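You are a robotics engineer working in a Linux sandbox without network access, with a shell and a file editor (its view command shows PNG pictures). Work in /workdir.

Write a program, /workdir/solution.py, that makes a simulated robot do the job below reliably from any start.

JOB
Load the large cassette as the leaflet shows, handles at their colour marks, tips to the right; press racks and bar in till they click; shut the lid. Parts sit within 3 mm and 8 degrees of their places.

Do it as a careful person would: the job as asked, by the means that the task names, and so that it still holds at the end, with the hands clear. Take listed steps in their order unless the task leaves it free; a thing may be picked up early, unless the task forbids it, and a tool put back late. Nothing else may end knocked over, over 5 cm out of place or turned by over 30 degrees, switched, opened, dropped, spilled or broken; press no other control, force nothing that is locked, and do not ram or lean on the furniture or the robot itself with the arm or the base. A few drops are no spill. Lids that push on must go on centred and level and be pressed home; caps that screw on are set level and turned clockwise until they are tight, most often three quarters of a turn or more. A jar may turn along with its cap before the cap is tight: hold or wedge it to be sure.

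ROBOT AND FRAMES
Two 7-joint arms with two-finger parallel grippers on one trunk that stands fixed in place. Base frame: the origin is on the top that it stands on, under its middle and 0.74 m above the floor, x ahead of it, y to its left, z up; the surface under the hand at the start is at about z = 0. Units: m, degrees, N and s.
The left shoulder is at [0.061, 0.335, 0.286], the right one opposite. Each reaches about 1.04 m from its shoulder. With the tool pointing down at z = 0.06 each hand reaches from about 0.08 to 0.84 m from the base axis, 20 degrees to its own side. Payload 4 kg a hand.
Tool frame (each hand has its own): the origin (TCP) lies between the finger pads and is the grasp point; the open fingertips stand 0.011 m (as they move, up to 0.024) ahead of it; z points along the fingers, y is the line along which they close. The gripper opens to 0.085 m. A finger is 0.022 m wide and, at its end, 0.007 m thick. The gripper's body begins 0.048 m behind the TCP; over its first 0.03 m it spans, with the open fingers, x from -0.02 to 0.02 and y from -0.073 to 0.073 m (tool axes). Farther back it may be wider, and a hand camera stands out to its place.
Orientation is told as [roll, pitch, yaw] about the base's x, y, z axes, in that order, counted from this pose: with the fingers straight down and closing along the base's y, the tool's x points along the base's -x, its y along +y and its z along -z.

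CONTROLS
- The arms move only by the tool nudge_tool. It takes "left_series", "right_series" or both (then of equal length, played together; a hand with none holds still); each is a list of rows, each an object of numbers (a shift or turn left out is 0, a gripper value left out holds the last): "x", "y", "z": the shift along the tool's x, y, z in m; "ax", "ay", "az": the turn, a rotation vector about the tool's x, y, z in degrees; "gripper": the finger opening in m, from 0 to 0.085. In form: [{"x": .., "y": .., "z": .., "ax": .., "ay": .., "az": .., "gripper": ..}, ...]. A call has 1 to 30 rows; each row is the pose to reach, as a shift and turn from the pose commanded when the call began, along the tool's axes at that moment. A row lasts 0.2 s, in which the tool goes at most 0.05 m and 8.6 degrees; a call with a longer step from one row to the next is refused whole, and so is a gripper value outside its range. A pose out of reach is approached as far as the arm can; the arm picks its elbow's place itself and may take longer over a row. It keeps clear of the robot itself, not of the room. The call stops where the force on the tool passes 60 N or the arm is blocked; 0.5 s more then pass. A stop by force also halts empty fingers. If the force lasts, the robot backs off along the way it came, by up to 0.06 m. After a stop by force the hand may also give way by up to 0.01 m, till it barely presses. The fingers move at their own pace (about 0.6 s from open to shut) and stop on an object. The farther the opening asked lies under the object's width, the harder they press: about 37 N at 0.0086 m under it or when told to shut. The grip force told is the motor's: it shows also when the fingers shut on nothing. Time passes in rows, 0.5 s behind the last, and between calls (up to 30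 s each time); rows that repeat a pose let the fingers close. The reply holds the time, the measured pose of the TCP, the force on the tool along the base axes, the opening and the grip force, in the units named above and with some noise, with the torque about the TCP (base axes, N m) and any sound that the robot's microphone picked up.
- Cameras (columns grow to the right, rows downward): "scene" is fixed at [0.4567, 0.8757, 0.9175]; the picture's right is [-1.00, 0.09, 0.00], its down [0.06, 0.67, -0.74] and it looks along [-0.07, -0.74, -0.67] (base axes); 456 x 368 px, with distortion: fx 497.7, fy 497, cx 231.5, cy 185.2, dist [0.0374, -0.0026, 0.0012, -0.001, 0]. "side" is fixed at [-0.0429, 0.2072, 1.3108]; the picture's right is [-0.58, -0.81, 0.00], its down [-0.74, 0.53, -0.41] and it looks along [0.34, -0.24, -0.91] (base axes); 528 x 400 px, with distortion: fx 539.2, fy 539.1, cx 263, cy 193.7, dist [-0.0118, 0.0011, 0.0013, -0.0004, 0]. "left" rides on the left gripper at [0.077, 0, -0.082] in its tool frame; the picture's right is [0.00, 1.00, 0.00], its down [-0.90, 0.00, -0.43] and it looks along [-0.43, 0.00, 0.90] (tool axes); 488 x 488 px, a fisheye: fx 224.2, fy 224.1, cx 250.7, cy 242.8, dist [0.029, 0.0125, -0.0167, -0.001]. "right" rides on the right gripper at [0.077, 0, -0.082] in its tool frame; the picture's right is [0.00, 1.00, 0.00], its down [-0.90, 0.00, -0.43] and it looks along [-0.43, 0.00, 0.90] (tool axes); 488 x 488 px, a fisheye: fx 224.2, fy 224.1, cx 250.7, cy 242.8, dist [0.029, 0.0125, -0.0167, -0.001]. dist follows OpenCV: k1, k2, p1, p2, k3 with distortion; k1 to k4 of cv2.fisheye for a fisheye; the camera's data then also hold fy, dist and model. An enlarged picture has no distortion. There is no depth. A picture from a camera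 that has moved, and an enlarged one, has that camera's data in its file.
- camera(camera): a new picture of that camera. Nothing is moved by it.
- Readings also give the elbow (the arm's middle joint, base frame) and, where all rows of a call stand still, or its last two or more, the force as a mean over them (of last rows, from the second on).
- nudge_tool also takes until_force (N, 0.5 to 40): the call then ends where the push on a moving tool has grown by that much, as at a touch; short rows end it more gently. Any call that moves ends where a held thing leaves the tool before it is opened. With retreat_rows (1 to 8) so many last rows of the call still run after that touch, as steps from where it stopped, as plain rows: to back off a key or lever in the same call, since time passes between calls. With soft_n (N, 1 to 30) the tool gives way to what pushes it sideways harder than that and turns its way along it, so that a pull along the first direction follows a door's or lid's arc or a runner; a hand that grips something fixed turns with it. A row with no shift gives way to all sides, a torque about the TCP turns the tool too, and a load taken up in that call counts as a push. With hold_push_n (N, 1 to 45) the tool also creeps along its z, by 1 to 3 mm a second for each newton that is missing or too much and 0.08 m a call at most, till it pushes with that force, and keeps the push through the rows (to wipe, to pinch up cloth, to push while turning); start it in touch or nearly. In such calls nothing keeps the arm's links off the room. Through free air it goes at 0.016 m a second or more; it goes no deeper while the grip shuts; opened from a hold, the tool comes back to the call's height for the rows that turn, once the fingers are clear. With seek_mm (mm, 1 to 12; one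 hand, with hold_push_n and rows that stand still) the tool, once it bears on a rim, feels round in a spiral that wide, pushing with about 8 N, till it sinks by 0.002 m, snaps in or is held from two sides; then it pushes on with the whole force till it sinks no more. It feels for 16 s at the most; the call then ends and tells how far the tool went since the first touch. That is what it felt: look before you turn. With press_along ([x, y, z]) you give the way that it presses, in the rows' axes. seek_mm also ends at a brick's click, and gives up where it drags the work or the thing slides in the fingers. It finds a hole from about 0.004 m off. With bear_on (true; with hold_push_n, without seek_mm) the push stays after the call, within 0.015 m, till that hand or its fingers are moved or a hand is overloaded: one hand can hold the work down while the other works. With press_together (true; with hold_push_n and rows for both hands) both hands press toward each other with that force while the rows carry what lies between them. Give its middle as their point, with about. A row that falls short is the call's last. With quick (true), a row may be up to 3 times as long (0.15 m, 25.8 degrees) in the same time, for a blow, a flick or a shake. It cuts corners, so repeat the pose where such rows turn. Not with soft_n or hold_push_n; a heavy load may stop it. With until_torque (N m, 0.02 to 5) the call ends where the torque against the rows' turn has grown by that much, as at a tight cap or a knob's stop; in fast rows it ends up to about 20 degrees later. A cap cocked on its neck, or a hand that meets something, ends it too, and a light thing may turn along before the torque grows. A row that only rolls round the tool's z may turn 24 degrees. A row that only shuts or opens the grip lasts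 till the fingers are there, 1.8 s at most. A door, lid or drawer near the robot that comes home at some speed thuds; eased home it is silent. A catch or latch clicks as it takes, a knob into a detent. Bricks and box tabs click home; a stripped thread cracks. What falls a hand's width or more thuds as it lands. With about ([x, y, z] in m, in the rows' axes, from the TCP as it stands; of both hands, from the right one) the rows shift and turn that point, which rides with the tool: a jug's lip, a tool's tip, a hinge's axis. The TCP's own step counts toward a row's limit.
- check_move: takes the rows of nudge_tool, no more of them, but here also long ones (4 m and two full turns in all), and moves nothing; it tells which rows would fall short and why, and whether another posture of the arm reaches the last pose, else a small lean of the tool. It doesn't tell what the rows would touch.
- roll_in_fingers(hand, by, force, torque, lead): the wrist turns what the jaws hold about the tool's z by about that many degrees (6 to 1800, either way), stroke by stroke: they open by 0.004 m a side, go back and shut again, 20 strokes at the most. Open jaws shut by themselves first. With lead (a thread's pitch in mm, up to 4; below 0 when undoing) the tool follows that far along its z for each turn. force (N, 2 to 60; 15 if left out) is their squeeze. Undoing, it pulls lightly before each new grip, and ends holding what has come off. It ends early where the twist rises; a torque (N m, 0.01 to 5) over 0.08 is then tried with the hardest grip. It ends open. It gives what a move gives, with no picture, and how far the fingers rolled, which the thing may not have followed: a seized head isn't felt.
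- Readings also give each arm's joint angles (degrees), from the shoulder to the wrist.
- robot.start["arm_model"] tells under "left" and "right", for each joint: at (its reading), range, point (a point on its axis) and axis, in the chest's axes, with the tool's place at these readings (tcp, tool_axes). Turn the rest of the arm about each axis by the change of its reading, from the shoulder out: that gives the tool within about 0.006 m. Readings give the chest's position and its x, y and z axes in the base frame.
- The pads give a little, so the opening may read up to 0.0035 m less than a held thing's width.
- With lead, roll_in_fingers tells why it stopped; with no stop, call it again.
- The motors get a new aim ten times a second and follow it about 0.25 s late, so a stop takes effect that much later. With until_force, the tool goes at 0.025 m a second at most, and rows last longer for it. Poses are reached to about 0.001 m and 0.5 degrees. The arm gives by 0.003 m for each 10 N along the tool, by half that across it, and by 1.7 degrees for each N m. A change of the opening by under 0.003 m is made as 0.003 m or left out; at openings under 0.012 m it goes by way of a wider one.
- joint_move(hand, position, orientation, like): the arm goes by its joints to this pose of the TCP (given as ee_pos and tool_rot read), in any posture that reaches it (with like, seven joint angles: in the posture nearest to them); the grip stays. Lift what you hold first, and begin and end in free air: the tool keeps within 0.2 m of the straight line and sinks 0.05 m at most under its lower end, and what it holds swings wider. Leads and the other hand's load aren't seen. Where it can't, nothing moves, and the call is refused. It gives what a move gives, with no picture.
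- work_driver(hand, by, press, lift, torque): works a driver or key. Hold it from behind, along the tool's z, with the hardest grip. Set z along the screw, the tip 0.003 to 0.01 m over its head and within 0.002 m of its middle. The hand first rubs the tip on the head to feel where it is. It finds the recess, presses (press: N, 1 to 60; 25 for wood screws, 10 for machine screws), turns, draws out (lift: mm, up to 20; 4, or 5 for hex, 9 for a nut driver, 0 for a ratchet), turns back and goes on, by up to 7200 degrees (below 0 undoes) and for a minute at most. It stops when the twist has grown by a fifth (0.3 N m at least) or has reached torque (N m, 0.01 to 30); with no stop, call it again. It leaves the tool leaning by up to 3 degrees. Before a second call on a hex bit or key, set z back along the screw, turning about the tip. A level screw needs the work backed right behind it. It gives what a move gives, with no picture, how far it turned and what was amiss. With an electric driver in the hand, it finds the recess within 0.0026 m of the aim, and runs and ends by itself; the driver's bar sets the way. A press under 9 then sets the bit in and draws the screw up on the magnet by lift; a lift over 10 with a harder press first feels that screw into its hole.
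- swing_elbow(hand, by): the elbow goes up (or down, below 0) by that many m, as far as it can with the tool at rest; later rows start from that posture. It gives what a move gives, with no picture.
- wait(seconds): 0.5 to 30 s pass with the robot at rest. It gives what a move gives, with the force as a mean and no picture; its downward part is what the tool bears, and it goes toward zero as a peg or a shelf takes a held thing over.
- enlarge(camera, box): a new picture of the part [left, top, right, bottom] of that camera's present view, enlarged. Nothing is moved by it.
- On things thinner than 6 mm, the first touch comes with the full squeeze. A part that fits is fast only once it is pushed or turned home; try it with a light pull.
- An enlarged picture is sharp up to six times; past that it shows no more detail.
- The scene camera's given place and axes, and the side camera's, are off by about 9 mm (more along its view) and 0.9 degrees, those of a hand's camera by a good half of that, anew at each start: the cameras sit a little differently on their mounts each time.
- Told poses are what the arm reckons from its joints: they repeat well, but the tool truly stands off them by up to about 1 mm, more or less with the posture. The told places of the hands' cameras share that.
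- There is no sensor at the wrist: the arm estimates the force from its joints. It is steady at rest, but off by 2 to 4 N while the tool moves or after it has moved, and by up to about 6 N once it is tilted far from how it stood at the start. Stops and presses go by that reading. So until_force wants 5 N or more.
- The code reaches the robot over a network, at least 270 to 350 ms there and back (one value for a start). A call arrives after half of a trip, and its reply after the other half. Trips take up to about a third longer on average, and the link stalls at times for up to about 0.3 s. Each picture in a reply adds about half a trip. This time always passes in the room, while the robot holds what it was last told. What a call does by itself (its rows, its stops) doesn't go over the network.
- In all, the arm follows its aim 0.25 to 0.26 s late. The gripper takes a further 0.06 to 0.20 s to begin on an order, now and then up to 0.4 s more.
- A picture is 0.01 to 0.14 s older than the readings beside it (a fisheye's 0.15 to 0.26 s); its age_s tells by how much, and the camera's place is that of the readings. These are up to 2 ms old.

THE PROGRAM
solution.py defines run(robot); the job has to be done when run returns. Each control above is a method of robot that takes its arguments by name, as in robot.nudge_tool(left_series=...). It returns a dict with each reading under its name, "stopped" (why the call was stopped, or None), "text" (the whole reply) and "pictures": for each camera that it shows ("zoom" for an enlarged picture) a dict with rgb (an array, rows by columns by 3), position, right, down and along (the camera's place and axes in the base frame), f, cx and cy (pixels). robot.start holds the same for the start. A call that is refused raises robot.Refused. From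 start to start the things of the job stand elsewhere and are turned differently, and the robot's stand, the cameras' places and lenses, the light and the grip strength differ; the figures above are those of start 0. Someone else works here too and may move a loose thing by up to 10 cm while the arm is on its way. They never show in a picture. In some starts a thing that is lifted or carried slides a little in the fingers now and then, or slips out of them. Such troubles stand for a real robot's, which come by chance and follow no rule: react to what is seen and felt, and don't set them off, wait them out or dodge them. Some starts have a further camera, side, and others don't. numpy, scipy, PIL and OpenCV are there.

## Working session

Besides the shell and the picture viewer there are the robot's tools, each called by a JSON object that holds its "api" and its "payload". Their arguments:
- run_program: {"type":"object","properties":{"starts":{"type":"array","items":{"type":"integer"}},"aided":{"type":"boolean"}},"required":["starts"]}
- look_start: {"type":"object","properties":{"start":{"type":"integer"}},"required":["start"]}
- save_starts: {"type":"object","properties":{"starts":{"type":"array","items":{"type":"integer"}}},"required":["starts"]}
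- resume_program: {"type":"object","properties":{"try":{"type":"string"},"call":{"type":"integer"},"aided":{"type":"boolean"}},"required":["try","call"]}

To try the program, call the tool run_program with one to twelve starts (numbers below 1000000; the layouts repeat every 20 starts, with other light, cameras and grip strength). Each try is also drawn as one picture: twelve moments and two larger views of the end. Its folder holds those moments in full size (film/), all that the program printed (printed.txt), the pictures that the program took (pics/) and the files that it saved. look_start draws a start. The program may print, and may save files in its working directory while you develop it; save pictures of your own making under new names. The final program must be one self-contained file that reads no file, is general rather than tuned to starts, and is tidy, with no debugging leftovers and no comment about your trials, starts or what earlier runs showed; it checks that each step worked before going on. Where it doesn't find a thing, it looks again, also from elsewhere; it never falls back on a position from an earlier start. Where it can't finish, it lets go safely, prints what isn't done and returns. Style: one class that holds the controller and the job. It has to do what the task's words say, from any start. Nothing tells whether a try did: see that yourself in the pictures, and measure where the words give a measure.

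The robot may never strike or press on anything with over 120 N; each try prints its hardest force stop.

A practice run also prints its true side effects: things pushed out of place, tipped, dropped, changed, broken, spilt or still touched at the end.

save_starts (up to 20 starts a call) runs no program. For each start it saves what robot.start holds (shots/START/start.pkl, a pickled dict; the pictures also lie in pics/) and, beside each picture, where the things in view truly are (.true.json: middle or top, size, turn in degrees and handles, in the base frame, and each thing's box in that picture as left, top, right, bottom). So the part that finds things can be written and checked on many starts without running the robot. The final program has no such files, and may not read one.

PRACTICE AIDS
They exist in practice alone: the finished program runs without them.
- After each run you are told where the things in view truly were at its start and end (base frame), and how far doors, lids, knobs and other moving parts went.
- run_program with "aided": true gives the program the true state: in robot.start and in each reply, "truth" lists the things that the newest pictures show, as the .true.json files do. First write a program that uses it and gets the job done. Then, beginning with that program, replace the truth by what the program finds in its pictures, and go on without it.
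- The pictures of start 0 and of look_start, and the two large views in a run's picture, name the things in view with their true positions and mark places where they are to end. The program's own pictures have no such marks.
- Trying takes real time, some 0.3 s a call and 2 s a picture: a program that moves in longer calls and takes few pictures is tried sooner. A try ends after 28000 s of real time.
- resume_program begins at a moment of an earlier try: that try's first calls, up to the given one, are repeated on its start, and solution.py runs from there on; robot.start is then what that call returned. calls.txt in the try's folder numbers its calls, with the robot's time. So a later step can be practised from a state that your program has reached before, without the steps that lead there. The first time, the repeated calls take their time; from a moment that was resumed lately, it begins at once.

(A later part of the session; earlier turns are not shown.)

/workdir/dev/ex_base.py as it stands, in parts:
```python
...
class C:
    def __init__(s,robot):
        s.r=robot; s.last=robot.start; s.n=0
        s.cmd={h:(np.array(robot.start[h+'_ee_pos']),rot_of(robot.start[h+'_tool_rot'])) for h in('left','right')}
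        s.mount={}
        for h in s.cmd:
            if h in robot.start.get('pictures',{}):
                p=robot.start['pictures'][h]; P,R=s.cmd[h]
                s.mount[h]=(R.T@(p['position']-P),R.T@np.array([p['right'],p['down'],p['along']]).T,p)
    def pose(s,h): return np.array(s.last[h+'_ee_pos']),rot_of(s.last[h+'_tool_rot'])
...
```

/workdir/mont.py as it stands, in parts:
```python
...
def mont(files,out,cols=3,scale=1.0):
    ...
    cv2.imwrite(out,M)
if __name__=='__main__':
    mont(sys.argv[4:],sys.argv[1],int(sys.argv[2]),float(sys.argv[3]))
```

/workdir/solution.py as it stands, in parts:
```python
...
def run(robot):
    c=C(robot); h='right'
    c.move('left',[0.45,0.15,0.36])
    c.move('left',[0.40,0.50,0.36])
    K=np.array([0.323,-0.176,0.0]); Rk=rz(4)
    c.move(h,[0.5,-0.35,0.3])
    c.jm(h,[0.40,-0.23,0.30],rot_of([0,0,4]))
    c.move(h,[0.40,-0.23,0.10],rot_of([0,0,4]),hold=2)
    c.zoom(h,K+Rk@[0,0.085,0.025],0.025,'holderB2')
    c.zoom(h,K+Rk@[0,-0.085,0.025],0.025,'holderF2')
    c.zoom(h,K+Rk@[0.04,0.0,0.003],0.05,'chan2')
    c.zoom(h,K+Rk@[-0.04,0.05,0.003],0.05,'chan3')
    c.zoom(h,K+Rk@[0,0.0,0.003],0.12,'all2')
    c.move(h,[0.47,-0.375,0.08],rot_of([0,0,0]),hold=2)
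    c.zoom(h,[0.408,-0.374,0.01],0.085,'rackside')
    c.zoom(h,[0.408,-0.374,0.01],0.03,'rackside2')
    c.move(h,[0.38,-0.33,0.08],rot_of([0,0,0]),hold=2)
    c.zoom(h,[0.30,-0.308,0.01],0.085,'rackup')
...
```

View /workdir/v/a.png

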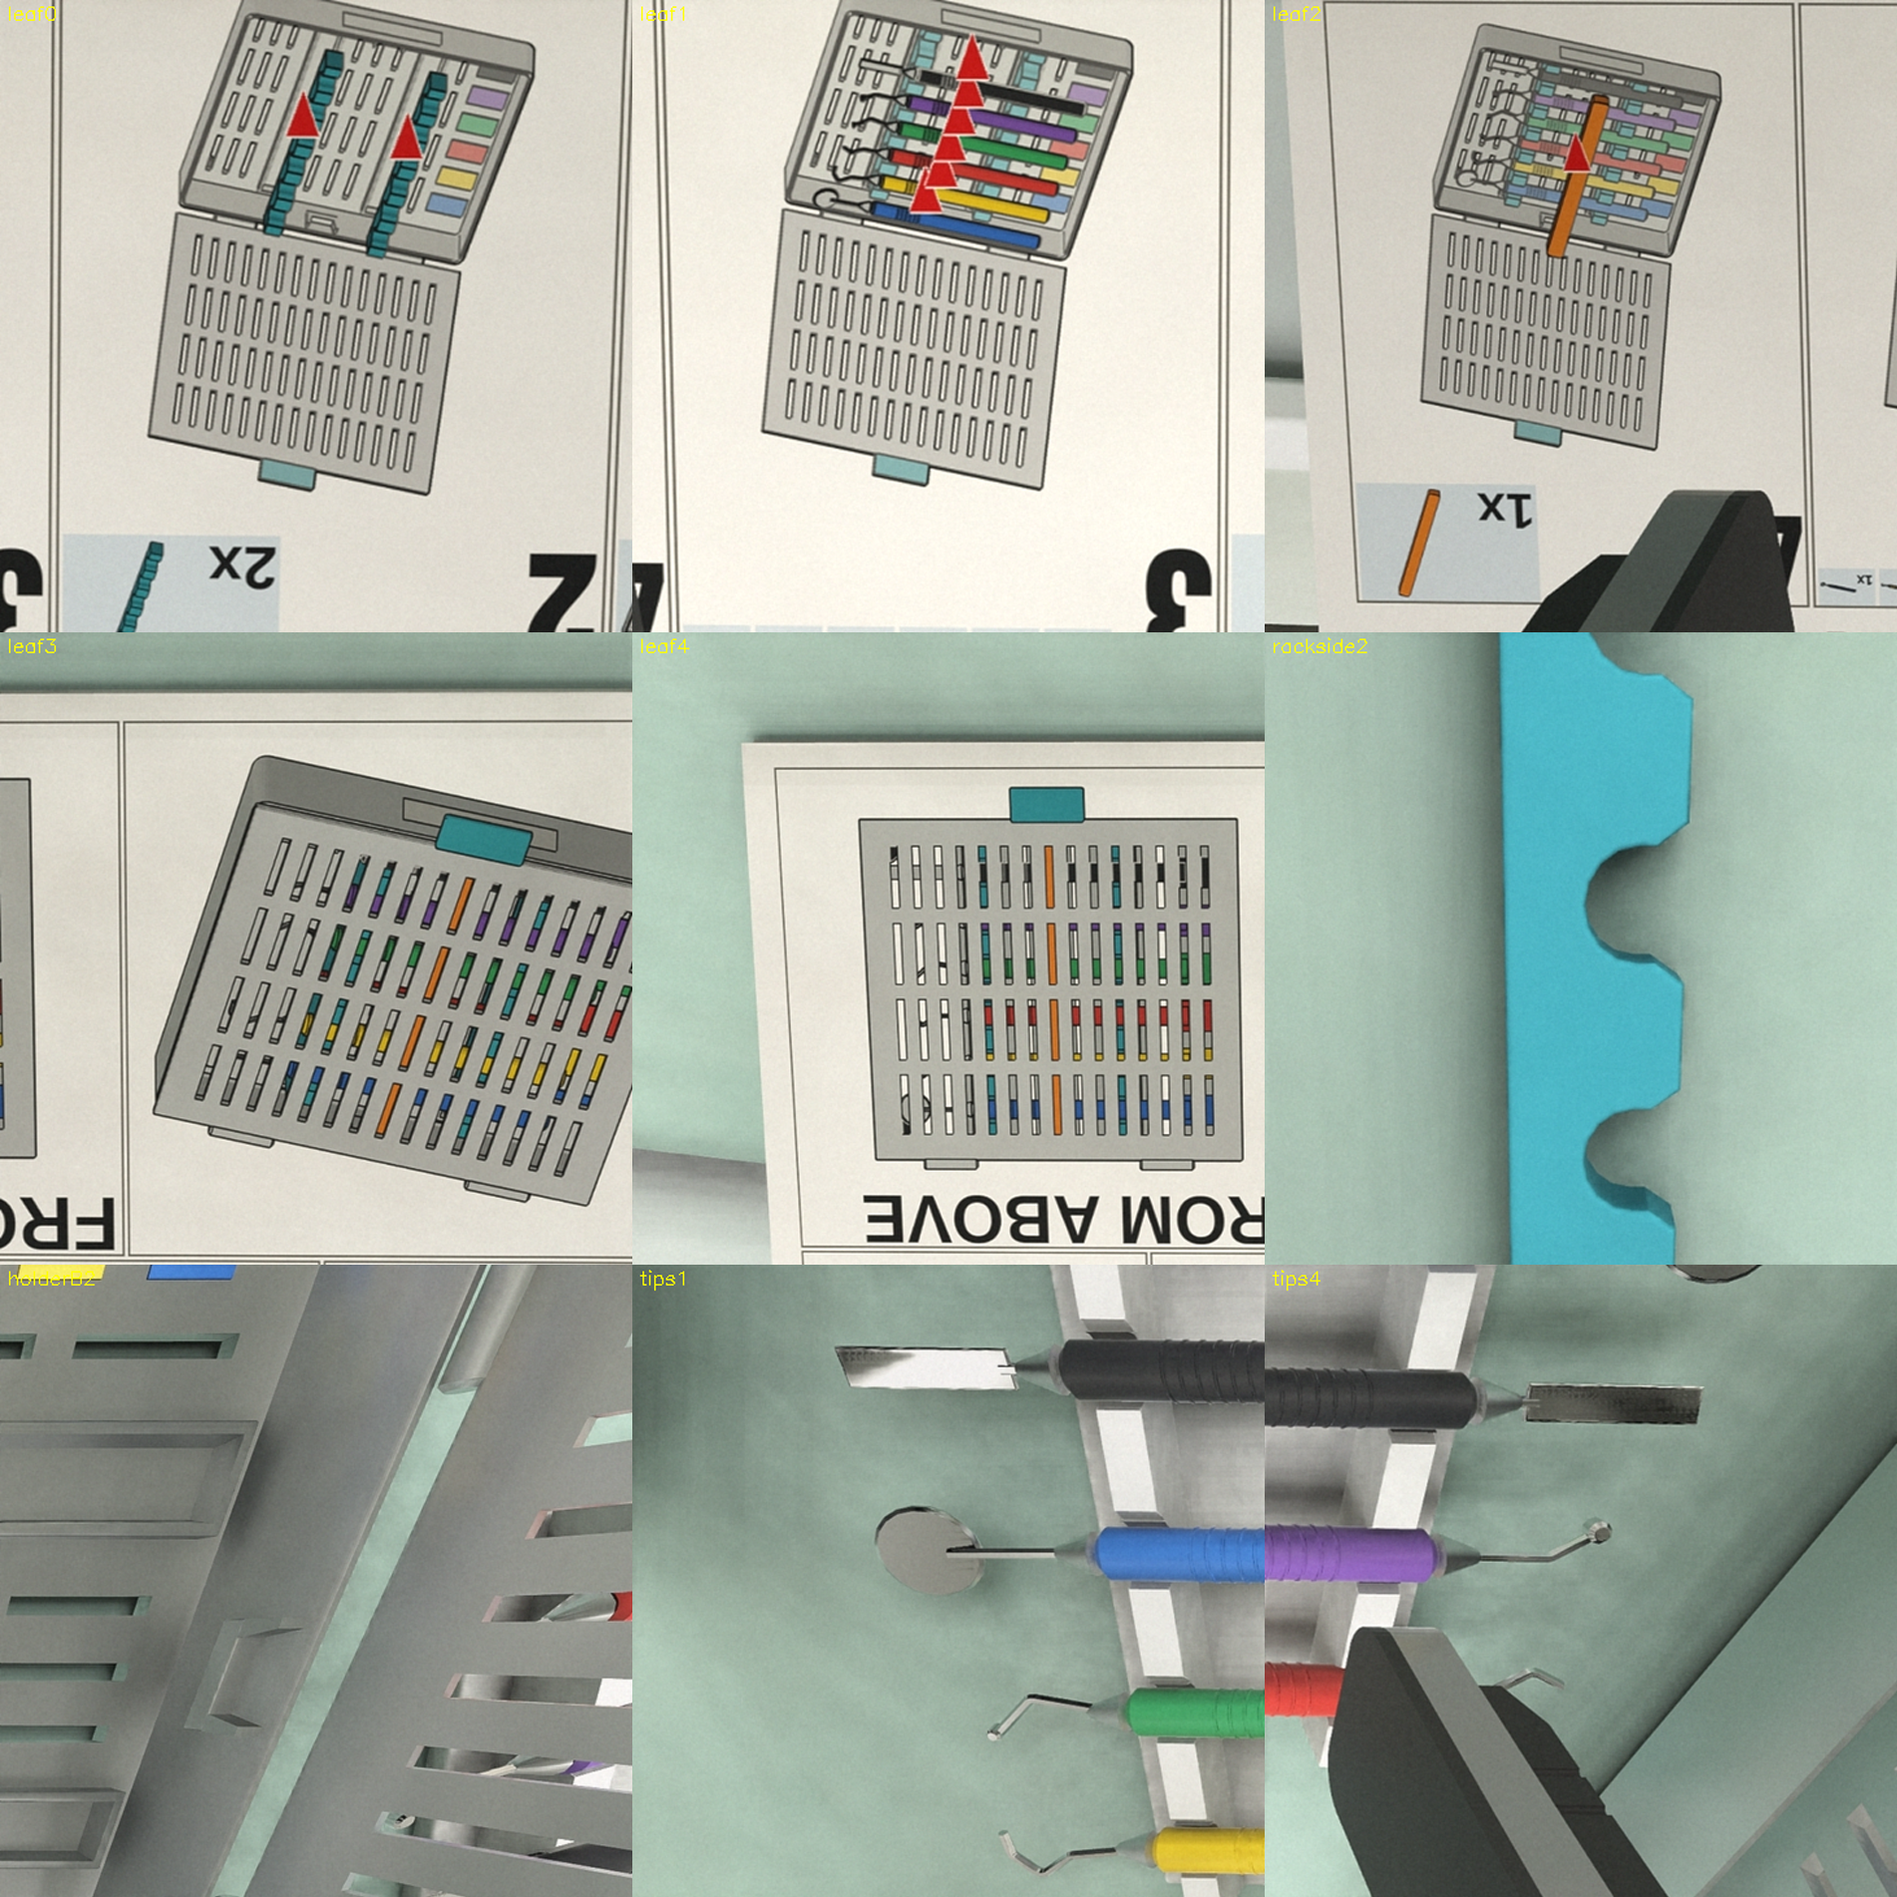

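```bash
cd /workdir; cat > dev/geo.py <<'E'
import numpy as np, cv2, pickle, glob
from scipy.spatial.transform import Rotation as Rot
from scipy.optimize import least_squares
from scipy.ndimage import map_coordinates
np.set_printoptions(precision=4,suppress=True,linewidth=200)
def rz(a): return Rot.from_euler('z',a,degrees=True).as_matrix()
def load(run,n): return pickle.load(open(glob.glob(f'/workdir/runs/{run}*/{n}.pkl')[0],'rb'))
def cam(p,c):
    R=np.array([p['right'],p['down'],p['along']]).T
    return p['position']+R@c[:3], R@Rot.from_rotvec(c[3:6]).as_matrix()
def proj(p,c,X):
    P,R=cam(p,c); v=(X-P)@R; s=1+(c[6] if len(c)>6 else 0)
    return np.stack([p['cx']+s*p['f']*v[...,0]/v[...,2],p['cy']+s*p['f']*v[...,1]/v[...,2]],-1)
def rect(p,c,O,U,V,ur,vr,res):
    u,v=np.meshgrid(np.arange(ur[0],ur[1],res),np.arange(vr[1],vr[0],-res))
    uv=proj(p,c,O+u[...,None]*U+v[...,None]*V).astype(np.float32)
    return cv2.remap(p['rgb'][:,:,::-1],uv[...,0],uv[...,1],cv2.INTER_CUBIC)
def ticks(im,ur,vr,res,step=0.01,lab=2):
    im=im.copy()
    for k in range(int(np.ceil(ur[0]/step)),int(ur[1]/step)+1):
        x=int(round((k*step-ur[0])/res)); 
        for l in range(int(np.ceil(vr[0]/step)),int(vr[1]/step)+1):
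            y=int(round((vr[1]-l*step)/res)); cv2.drawMarker(im,(x,y),(0,255,255),0,5)
            if k==int(np.ceil(ur[0]/step)) and l%lab==0: cv2.putText(im,'%g'%round(l*step*1000,1),(2,y-3),0,0.4,(0,255,255))
        if k%lab==0: cv2.putText(im,'%g'%round(k*step*1000,1),(x-8,12),0,0.4,(0,255,255))
    return im
def edges(p,uv,n,rng):
    t=np.arange(-rng,rng+.01,.5); q=uv[:,None]+t[None,:,None]*n[:,None]
    im=p['rgb'].astype(np.float32)
    pr=np.stack([map_coordinates(im[...,k],[q[...,1],q[...,0]],order=1,mode='nearest') for k in range(3)],-1)
    g=np.linalg.norm(pr[:,2:]-pr[:,:-2],axis=-1); k=g[:,2:-2].argmax(1)+2; i=np.arange(len(k))
    w=np.stack([g[i,k+j] for j in range(-2,3)],1); w=w-w.min(1,keepdims=True)
    off=t[1:-1][k]+.5*(w@np.arange(-2,3))/(w.sum(1)+1e-9)
    ok=(uv>rng).all(1)&(uv[:,0]<im.shape[1]-rng)&(uv[:,1]<im.shape[0]-rng)&(g[i,k]>10)
    return off,ok
E
cat > dev/cal0.py <<'E'
from geo import *
pics=[load('003',n) for n in ('cal0','cal1','cal2','cal3','cal4','cal5','q0','q2')]+[load('004','all2')]
def blobs(p):
    hsv=cv2.cvtColor(p['rgb'],cv2.COLOR_RGB2HSV); out={}
    for i,(a,b) in {1:(125,145),2:(60,80),3:(-5,5),4:(20,30),5:(103,115)}.items():
        h=hsv[...,0].astype(int); h[h>170]-=180
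        m=((h>=a)&(h<=b)&(hsv[...,1]>110)).astype(np.uint8)
        n,l,s,c=cv2.connectedComponentsWithStats(m)
        if n>1: out[i]=c[1+s[1:,4].argmax()]
    return out
B=[blobs(p) for p in pics[:6]]
def W(x,X): return X@rz(x[8]).T+[x[6],x[7],0]
def f(x):
    return np.concatenate([proj(p,x[:6],W(x,np.array([-0.085,(i-2.5)*0.024,0.004])))-b[i] for p,b in zip(pics,B) for i in b]+[x[:3]*50,x[3:6]*30])
x=least_squares(f,np.r_[np.zeros(6),.323,-.176,4],loss='soft_l1').x; print(x,np.std(f(x)))
# edges: g = x0,x1,halfw,pitch,z, fscale
def pts(g):
    X=[];N=[]
    for i in range(6):
        y=(i-2.5)*g[3]
        for t in np.linspace(.15,.85,6):
            for s in(-1,1): X.append([g[0]+t*(g[1]-g[0]),y+s*g[2],g[4]]);N.append([0,s,0])
            X.append([g[1],y+(2*t-1)*g[2],g[4]]);N.append([1,0,0])
            X.append([g[0],y+(2*t-1)*g[2],g[4]]);N.append([-1,0,0])
    return np.array(X),np.array(N,float)
x=np.r_[x,-0.098,-0.072,0.008,0.024,0.004,0]
for rng in (7,4,3,3):
    O=[]
    for p in pics:
        X,N=pts(x[9:]); c=np.r_[x[:6],x[14]]
        uv=proj(p,c,W(x,X)); t=proj(p,c,W(x,X+np.cross(N,[0,0,1])*1e-4))-uv; n=t[:,::-1]*[1,-1]/np.linalg.norm(t,axis=1,keepdims=True)
        off,ok=edges(p,uv,n,rng); O.append((uv+off[:,None]*n,n,ok))
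    def f(x):
        X,N=pts(x[9:]); c=np.r_[x[:6],x[14]]
        return np.concatenate([((proj(p,c,W(x,X))-u)*n).sum(1)[ok] for p,(u,n,ok) in zip(pics,O)]+[[(x[9]+x[10]+0.17)*1e4,(x[13]-0.004)*1e3]])
    x=least_squares(f,x,loss='cauchy',f_scale=.3,x_scale='jac').x; r=f(x); print(x,np.median(abs(r)),len(r))
np.save('/workdir/dev/x0.npy',x)
c=np.r_[x[:6],x[14]]; R=rz(x[8]); O=np.array([x[6],x[7],0.004])
ur=(-.11,.11);vr=(-.1,.1);res=0.00022
a=[ticks(rect(pics[k],c,O,R[:,0],R[:,1],ur,vr,res),ur,vr,res) for k in(1,8)]
cv2.imwrite('/workdir/v/a.png',np.hstack(a))
E
cd dev; python3 cal0.py
```

```text
[ 0.0002 -0.0079  0.0148  0.0052 -0.0089 -0.0079  0.3294 -0.1765  3.8657] 0.26251194266296124
[-0.0005 -0.0053  0.0027  0.0056 -0.0085  0.0002  0.3255 -0.1758  3.5287 -0.0991 -0.0709  0.008   0.0249  0.004   0.0003] 0.18673658835727647 1058
[-0.0006 -0.0052  0.0021  0.0063 -0.0078 -0.0026  0.3255 -0.1759  3.6655 -0.0991 -0.0709  0.008   0.0249  0.004   0.0038] 0.20671653248536417 1173
[-0.0007 -0.0052  0.0021  0.0063 -0.0077 -0.0023  0.3255 -0.1759  3.6552 -0.0991 -0.0709  0.008   0.0249  0.004   0.0036] 0.20599503182360948 1173
[-0.0007 -0.0052  0.0021  0.0063 -0.0077 -0.0023  0.3255 -0.1759  3.6542 -0.0991 -0.0709  0.008   0.0249  0.004   0.0036] 0.2091795045168793 1173
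```

View /workdir/v/a.png

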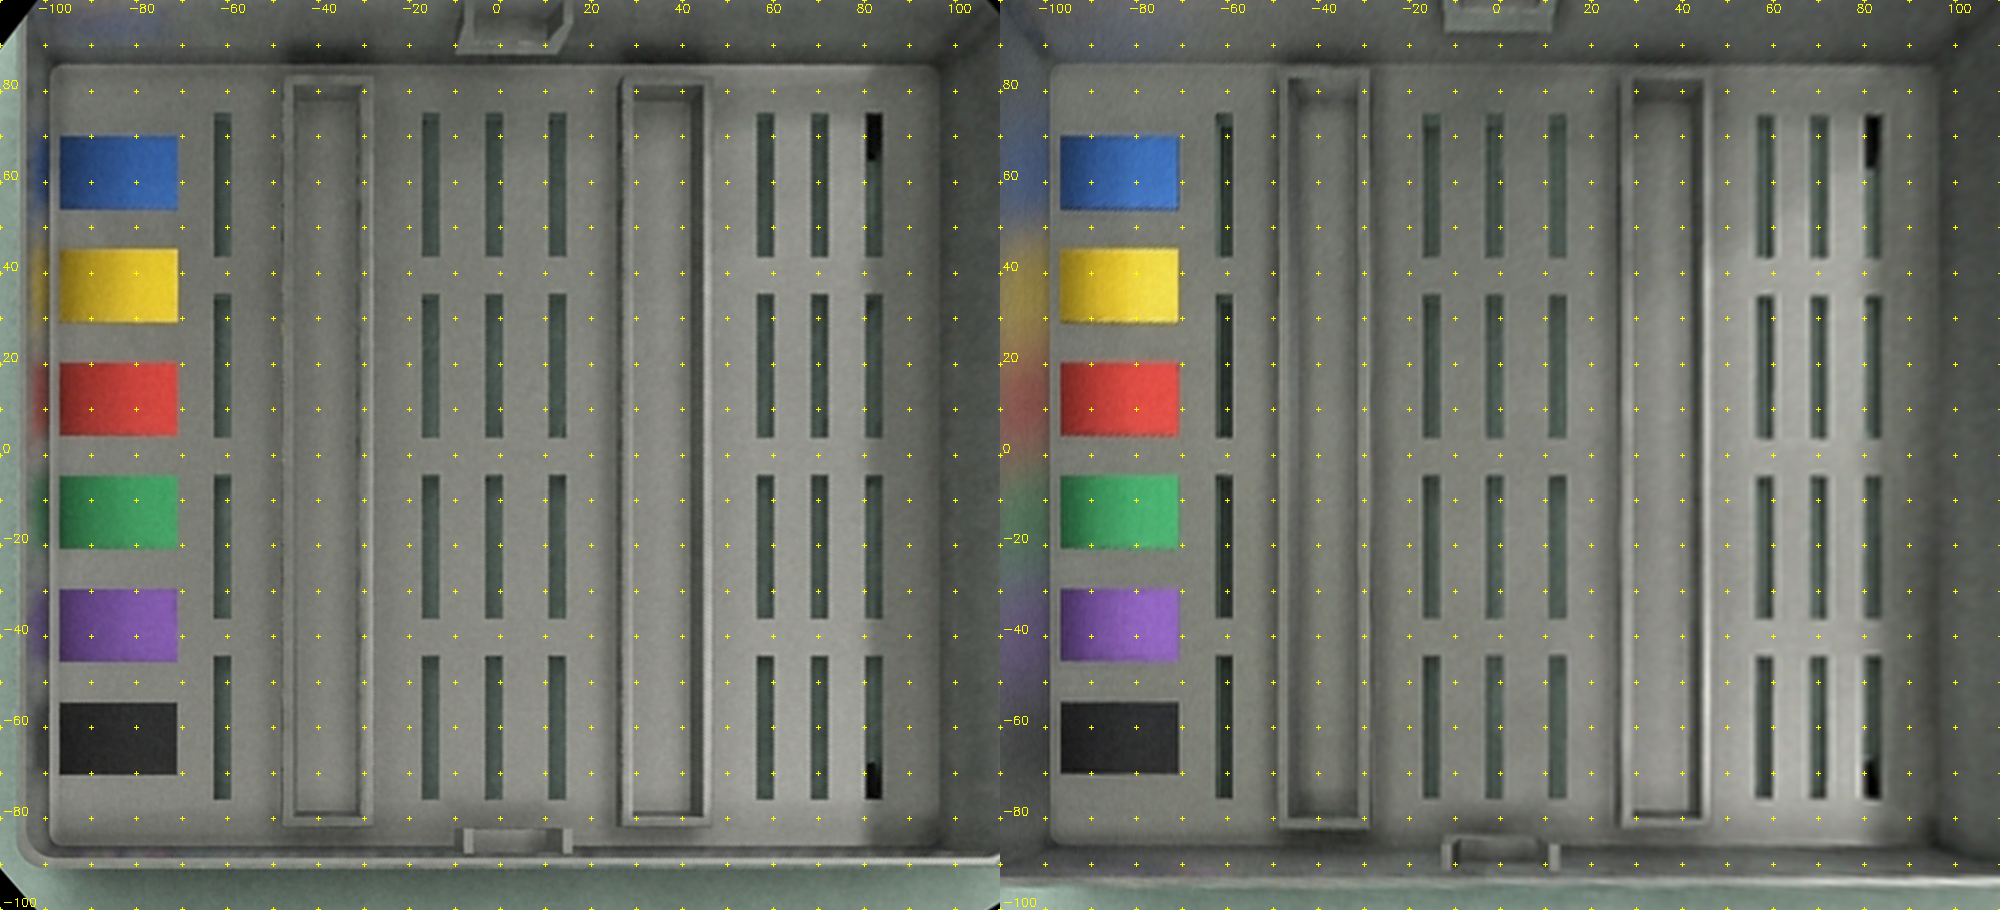

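```bash
cd /workdir; cat > dev/cal1.py <<'E'
from geo import *
pics=[load('003',n) for n in ('cal0','cal1','cal2','cal3','cal4','cal5','q0','q1','q2','q3')]+[load('004',n) for n in('all2','chan2','chan3')]
x=np.load('x0.npy')
def W(x,X): return X@rz(x[8]).T+[x[6],x[7],0]
names='mx0 mx1 mhw pitch mz f  sx1 sx2 sx3 sx4 shw sy1 sy2 shl fz'.split()
x=np.r_[x[:9],-0.0955,-0.0695,0.008,0.025,0.004,0, .014,.060,.072,.084,.002,.02,.06,.016,.004]; x[6]-=0.0014
def box(cx,cy,hx,hy,z,nx,ny,X,N):
    for s in(-1,1):
        for t in np.linspace(-.7,.7,nx) if nx>1 else [0]: X.append([cx+t*hx,cy+s*hy,z]);N.append([0,s,0])
        for t in np.linspace(-.7,.7,ny): X.append([cx+s*hx,cy+t*hy,z]);N.append([s,0,0])
def pts(g):
    X=[];N=[]
    for i in range(6): box((g[0]+g[1])/2,(i-2.5)*g[3],(g[1]-g[0])/2,g[2],g[4],5,4,X,N)
    n=len(X)
    for sx in(-g[7],-g[6],0,g[6],g[7],g[8],g[9]):
        for sy in(-g[12],-g[11],g[11],g[12]): box(sx,sy,g[10],g[13],g[14],1,4,X,N)
    return np.array(X),np.array(N,float),np.arange(len(X))>=n
for rng in (6,4,3,3):
    O=[]
    for p in pics:
        X,N,S=pts(x[9:]); c=np.r_[x[:6],x[14]]
        uv=proj(p,c,W(x,X)); t=proj(p,c,W(x,X+np.cross(N,[0,0,1])*1e-4))-uv; n=t[:,::-1]*[1,-1]/np.linalg.norm(t,axis=1,keepdims=True)
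        off,ok=edges(p,uv,n,rng)
        near=((cam(p,c)[0]-W(x,X))*(N@rz(x[8]).T)).sum(1)>0
        O.append((uv+off[:,None]*n,n,ok&(near|~S|True)))
    def f(x):
        X,N,S=pts(x[9:]); c=np.r_[x[:6],x[14]]
        return np.concatenate([((proj(p,c,W(x,X))-u)*n).sum(1)[ok] for p,(u,n,ok) in zip(pics,O)]+[[(x[23]-0.004)*1e5]])
    x=least_squares(f,x,loss='soft_l1',f_scale=.2,x_scale='jac').x; r=f(x); print(x[:9],np.median(abs(r)),len(r))
print({k:round(v*1000,2) for k,v in zip(names,x[9:])})
np.save('x1.npy',x)
# per picture shift
X,N,S=pts(x[9:]); c=np.r_[x[:6],x[14]]
for p,(u,n,ok) in zip(pics,O):
    g=lambda d:((proj(p,c,W(np.r_[x[:6],x[6:9]+d[:3]],X)+[0,0,d[3]])-u)*n).sum(1)[ok]
    d=least_squares(g,np.zeros(4),loss='cauchy',f_scale=.3,x_scale='jac').x; print((d*[1000,1000,1,1000]).round(2),np.median(abs(g(d))).round(3))
E
cd dev; python3 cal1.py
```

```text
[-0.0006 -0.005   0.0015  0.0063 -0.0081 -0.0015  0.3243 -0.176   3.5971] 0.19947693218725424 3376
[-0.0006 -0.005   0.0016  0.0061 -0.0081 -0.0009  0.3243 -0.176   3.5629] 0.20616164891604422 3383
[-0.0006 -0.0051  0.0016  0.006  -0.0081 -0.0007  0.3243 -0.176   3.5533] 0.20236016947058558 3392
[-0.0006 -0.0051  0.0016  0.006  -0.0081 -0.0007  0.3243 -0.176   3.5548] 0.20361466218698565 3392
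{'mx0': np.float64(-95.79), 'mx1': np.float64(-69.76), 'mhw': np.float64(8.04), 'pitch': np.float64(24.93), 'mz': np.float64(4.36), 'f': np.float64(2.39), 'sx1': np.float64(13.9), 'sx2': np.float64(59.82), 'sx3': np.float64(71.76), 'sx4': np.float64(83.72), 'shw': np.float64(1.92), 'sy1': np.float64(19.94), 'sy2': np.float64(59.83), 'shl': np.float64(15.9), 'fz': np.float64(4.0)}
[-0.01  0.05  0.01  0.43] 0.075
[-0.16 -0.27 -0.02  0.21] 0.064
[ 0.22  0.04 -0.02  0.22] 0.079
[-0.2   0.04 -0.   -0.23] 0.086
[ 0.04 -0.06 -0.02 -0.28] 0.099
[-0.07  0.03  0.   -0.2 ] 0.115
[ 0.08 -0.08 -0.01  0.18] 0.171
[-0.01 -0.05  0.01  0.2 ] 0.116
[-0.03 -0.02 -0.03  0.07] 0.159
[-0.05 -0.05  0.02  0.09] 0.153
[-0.07  0.02 -0.02 -0.24] 0.099
[ 0.07  0.12 -0.04 -0.29] 0.177
[-0.07  0.17  0.02 -0.17] 0.132
```

```bash
cd /workdir; cat > dev/cal2.py <<'E'
from geo import *
pics={n:load('003',n) for n in ('cal0','cal1','cal2','cal3','cal4','cal5','q0','q1','q2','q3','holderB','holderF')}
pics.update({n:load('004',n) for n in('all2','chan2','chan3','holderB2','holderF2')})
def box(cx,cy,hx,hy,z,nx,ny,X,N):
    for s in(-1,1):
        for t in np.linspace(-.7,.7,nx) if nx>1 else [0]: X.append([cx+t*hx,cy+s*hy,z]);N.append([0,s,0])
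        for t in np.linspace(-.7,.7,ny): X.append([cx+s*hx,cy+t*hy,z]);N.append([s,0,0])
X=[];N=[]
for i in range(6): box(-.083,(i-2.5)*.025,.013,.008,.00435,5,4,X,N)
for sx in(-60,-14,0,14,60,72,84):
    for sy in(-60,-20,20,60): box(sx/1e3,sy/1e3,.002,.016,.004,1,4,X,N)
X=np.array(X);N=np.array(N,float)
x=np.load('x1.npy')[:9]
def W(x,X): return X@rz(x[8]).T+[x[6],x[7],0]
O={}
for k,p in pics.items():
    c=x[:6]
    uv=proj(p,c,W(x,X)); t=proj(p,c,W(x,X+np.cross(N,[0,0,1])*1e-4))-uv; n=t[:,::-1]*[1,-1]/np.linalg.norm(t,axis=1,keepdims=True)
    off,ok=edges(p,uv,n,4); O[k]=(uv+off[:,None]*n,n,ok)
f=lambda x: np.concatenate([((proj(pics[k],x[:6],W(x,X))-u)*n).sum(1)[ok] for k,(u,n,ok) in O.items()])
x=least_squares(f,x,loss='soft_l1',f_scale=.2,x_scale='jac').x
c=x[:6]; R=rz(x[8]); K=np.array([x[6],x[7],0])
def ray(k,u,v):
    p=pics[k]; P,Rc=cam(p,c); return R.T@(P-K), R.T@Rc@[(u-p['cx'])/p['f'],(v-p['cy'])/p['f'],1]
if __name__=='__main__':
    print(x,np.median(abs(f(x))))
    np.save('x2.npy',x)
    for k in('q0','q1','q2','holderB','holderF','chan2','chan3','holderB2','holderF2'): print(k,ray(k,0,0)[0])
    def view(k,O,U,V,ur,vr,res,step=.002):
        im=rect(pics[k],c,K+R@O,R@U,R@V,ur,vr,res)
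        g=im.astype(float); lo,hi=np.percentile(g[g>0],[1,99]); im=np.clip((g-lo)/(hi-lo)*255,0,255).astype(np.uint8)
        return ticks(im,ur,vr,res,step)
    E=np.eye(3)
    a=[view('holderF',[0,0,.032],E[0],E[1],(-.016,.016),(-.094,-.074),5e-5),view('holderF2',[0,0,.032],E[0],E[1],(-.016,.016),(-.094,-.074),5e-5),view('holderB2',[0,0,.032],E[0],E[1],(-.016,.016),(.074,.094),5e-5),
    view('holderB',[0,0.081,0],E[0],E[2],(-.016,.016),(.016,.036),5e-5),view('q0',[0,0,.009],E[0],E[1],(-.054,-.022),(-.09,-.07),5e-5),view('q1',[0,0,.009],E[0],E[1],(.022,.054),(-.09,-.07),5e-5),
    view('chan2',[0,0,.009],E[0],E[1],(.022,.054),(-.01,.01),5e-5),view('chan3',[0,0,.009],E[0],E[1],(-.054,-.022),(.07,.09),5e-5),view('q2',[0,0,.009],E[0],E[1],(-.054,-.022),(.07,.09),5e-5)]
    import sys; sys.path.insert(0,'/workdir'); from mont import mont
    mont(a,'/workdir/v/a.png',3)
E
cd dev; python3 cal2.py
```

```text
[-0.0007 -0.0049  0.0015  0.006  -0.0079 -0.0011  0.3243 -0.1758  3.5847] 0.21826579396846668
q0 [-0.0006 -0.0746  0.1795]
q1 [-0.0006 -0.0746  0.1796]
q2 [-0.0006 -0.0746  0.1796]
holderB [-0.0006 -0.0746  0.1795]
holderF [-0.0006 -0.0746  0.1796]
chan2 [-0.0079 -0.06    0.1792]
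chan3 [-0.0078 -0.0599  0.1792]
holderB2 [-0.008  -0.06    0.1792]
holderF2 [-0.0079 -0.06    0.1793]
```

View /workdir/v/a.png

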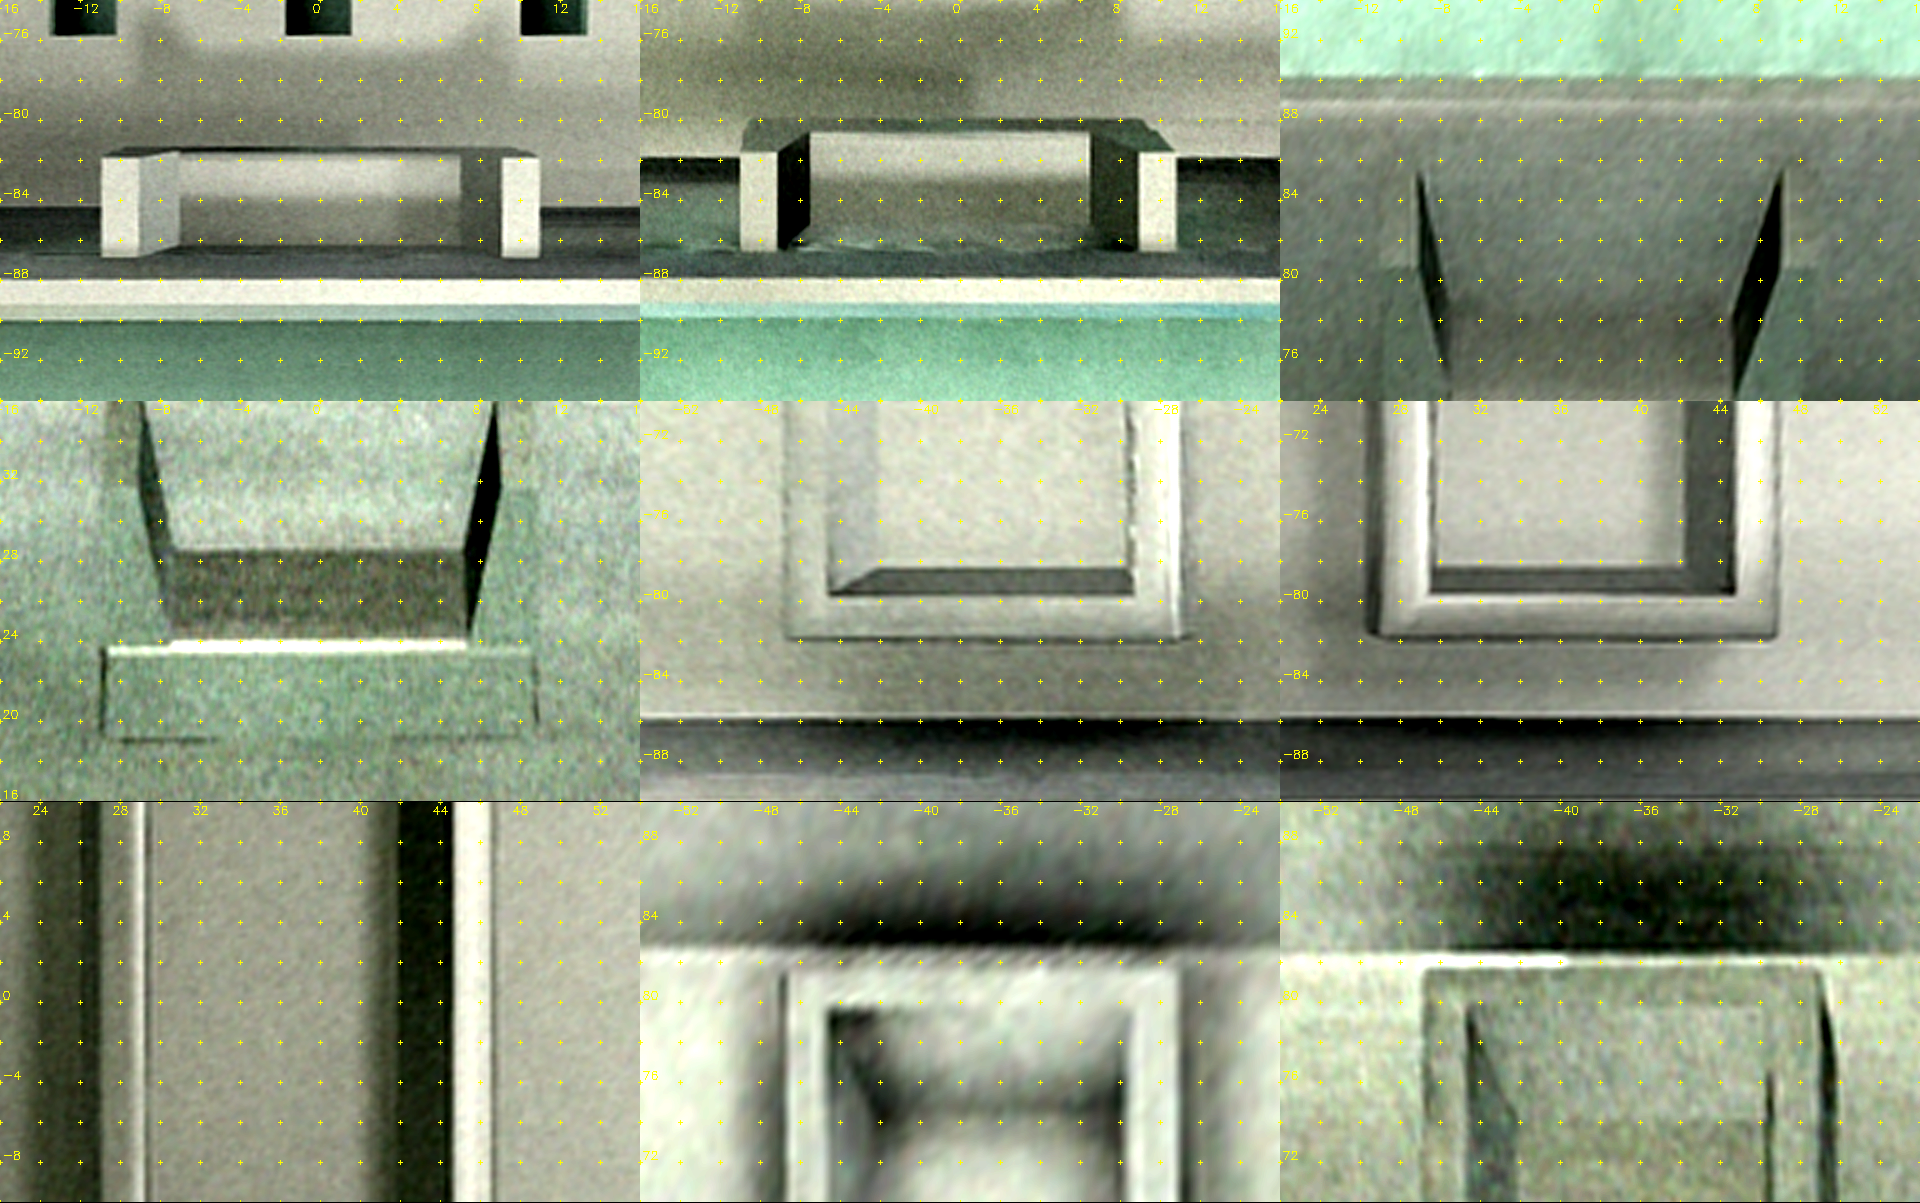

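```bash
cd /workdir; cat > dev/meas.py <<'E'
from cal2 import *
import sys; sys.path.insert(0,'/workdir'); from mont import mont
p=load('004','leaf4'); im=p['rgb'][:,:,::-1]
src=(np.float32([[861.5,821.5],[1240.5,821.5],[1246,1163.5],[877.5,1163.5]])-[634,634]+.5)/1.3-.5
res=0.00025; ur=(-.11,.11);vr=(-.1,.1)
dst=np.float32([[(x-ur[0])/res,(vr[1]-y)/res] for x,y in((.102,-.09),(-.102,-.09),(-.102,.09),(.102,.09))])
a=cv2.warpPerspective(im,cv2.getPerspectiveTransform(src.astype(np.float32),dst),(880,800),flags=cv2.INTER_CUBIC)
a=ticks(a,ur,vr,res)
Ri=rz(-66.3); O=np.array([0.3483,0.0672,0.019-0.003])
b=[ticks(rect(load('004',n),c,O,Ri[:,0],Ri[:,1],ur,vr,res),ur,vr,res) for n in('inst',)]
Rr=rz(0); ur=(-.085,.085);vr=(-.014,.014);res=0.0001
d=ticks(rect(load('004','rackside'),c,np.array([.4093,-.374,.009]),Rr[:,0],Rr[:,1],ur,vr,res),ur,vr,res,.005)
e=ticks(rect(load('004','rackside2'),c,np.array([.4093,-.374,.009]),Rr[:,0],Rr[:,1],ur,vr,res),ur,vr,res,.005)
M=np.zeros((800+560,1760,3),np.uint8); M[:800,:880]=a; M[:800,880:]=b[0][:800,:880]; M[800:1080,:1700]=d[:280,:1700]; M[1080:,:1700]=e[:280,:1700]
cv2.imwrite('/workdir/v/a.png',M)
E
cd dev; python3 meas.py
```

```text
(no output)
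```

View /workdir/v/a.png

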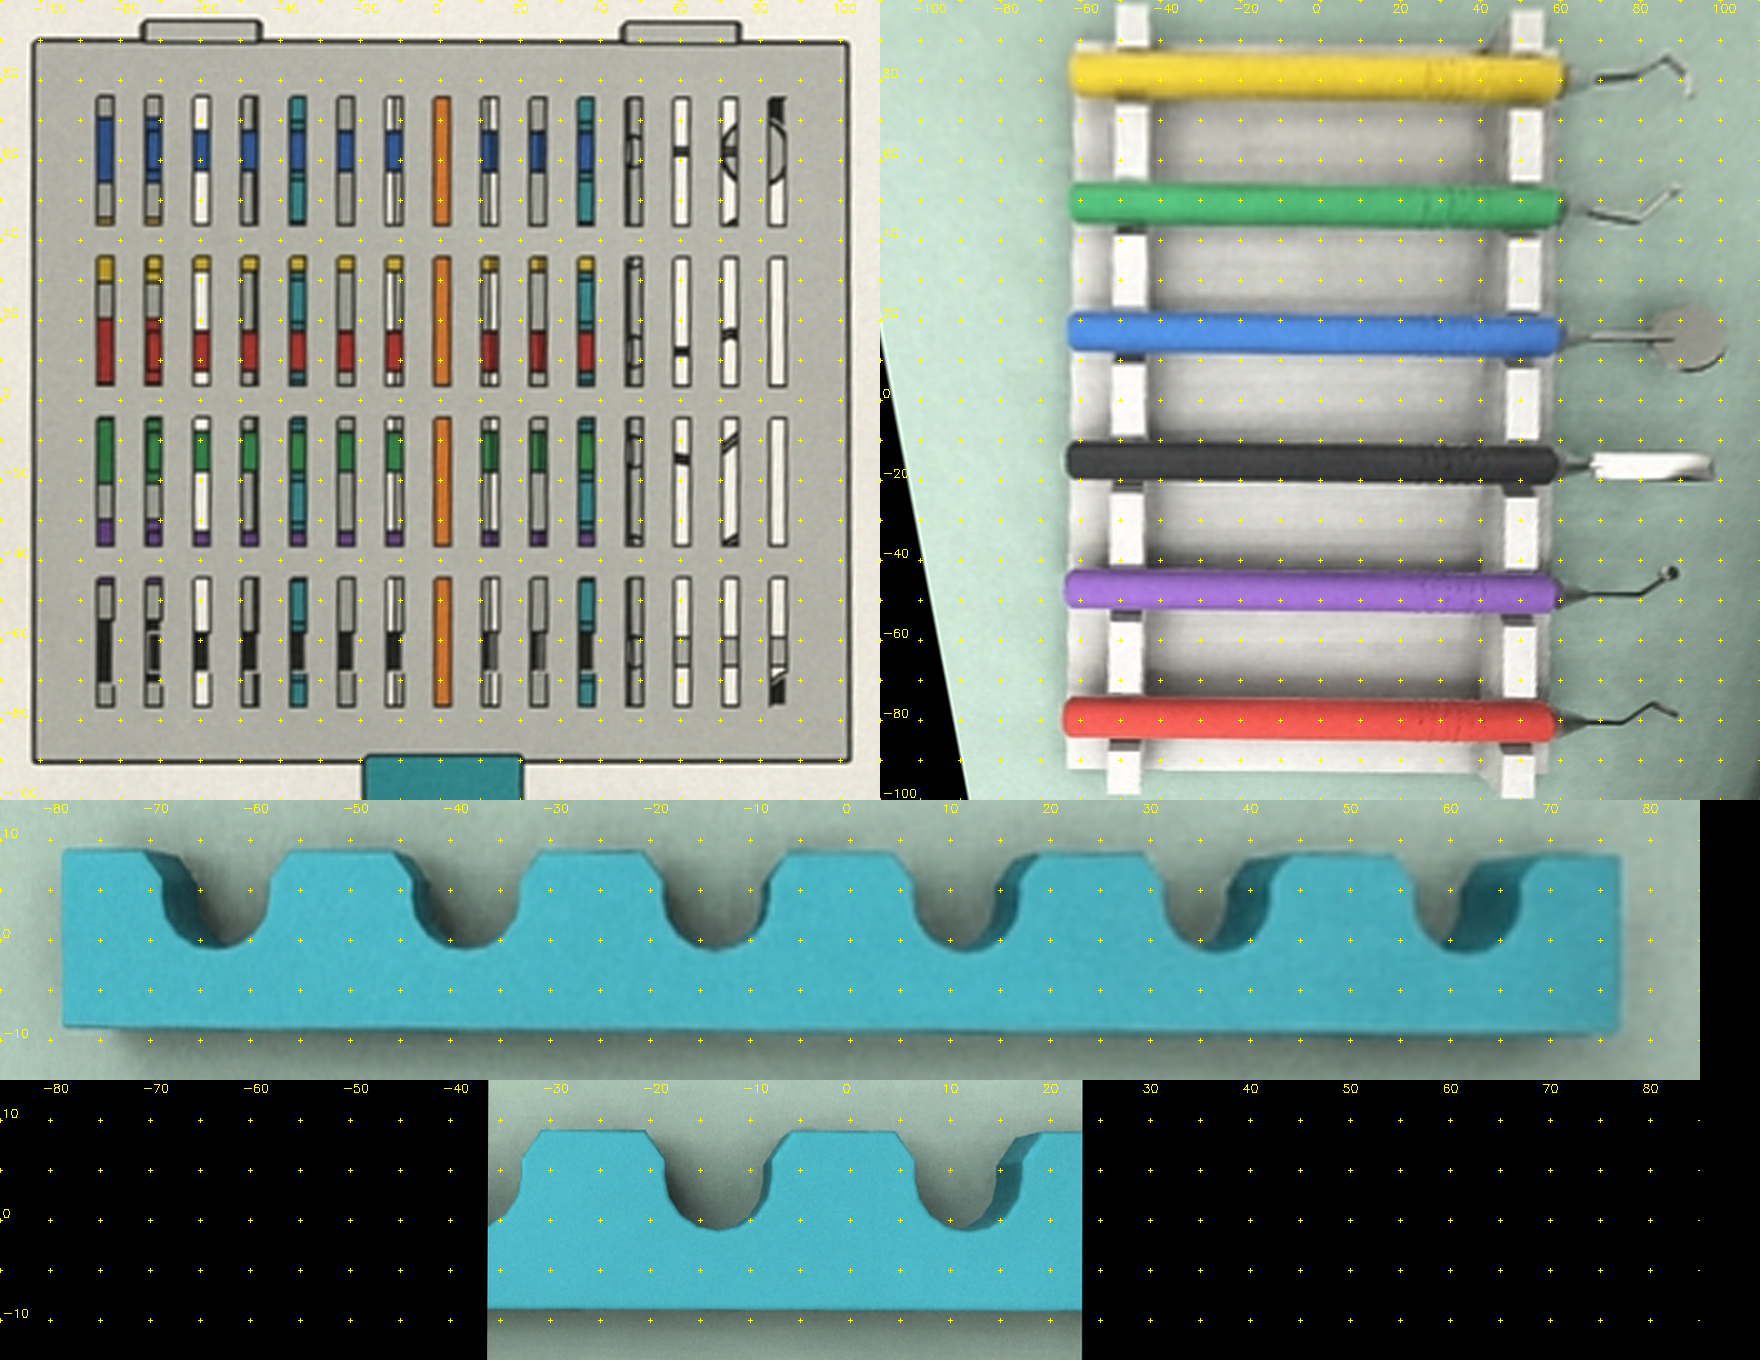

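```bash
cd /workdir; cat > dev/meas.py <<'E'
from cal2 import *
import sys; sys.path.insert(0,'/workdir'); from mont import mont
p=load('004','leaf4'); im=p['rgb'][:,:,::-1]
src=(np.float32([[861.5,821.5],[1240.5,821.5],[1246,1163.5],[877.5,1163.5]])-[634,634]+.5)/1.3-.5
def lv(ur,vr,res):
    dst=np.float32([[(x-ur[0])/res,(vr[1]-y)/res] for x,y in((.102,-.09),(-.102,-.09),(-.102,.09),(.102,.09))])
    a=cv2.warpPerspective(im,cv2.getPerspectiveTransform(src.astype(np.float32),dst),(int((ur[1]-ur[0])/res),int((vr[1]-vr[0])/res)),flags=cv2.INTER_CUBIC)
    return ticks(a,ur,vr,res,.002,2)
A=[lv((.042,.092),(.048,.078),7e-5),lv((-.092,-.042),(.048,.078),7e-5)]
Ri=rz(-66.5); O=np.array([0.3483,0.0672,0.019-0.003])
for n,ur,vr in (('tips1',(.054,.104),(0,.03)),('inst',(-.07,-.02),(0,.03)),('tips3',(.054,.104),(0,.03)),('inst2',(-.07,-.02),(0,.03))):
    A.append(ticks(rect(load('004',n),c,O,Ri[:,0],Ri[:,1],ur,vr,7e-5),ur,vr,7e-5,.002))
mont(A,'/workdir/v/a.png',2)
E
cd dev; python3 meas.py
```

```text
(no output)
```

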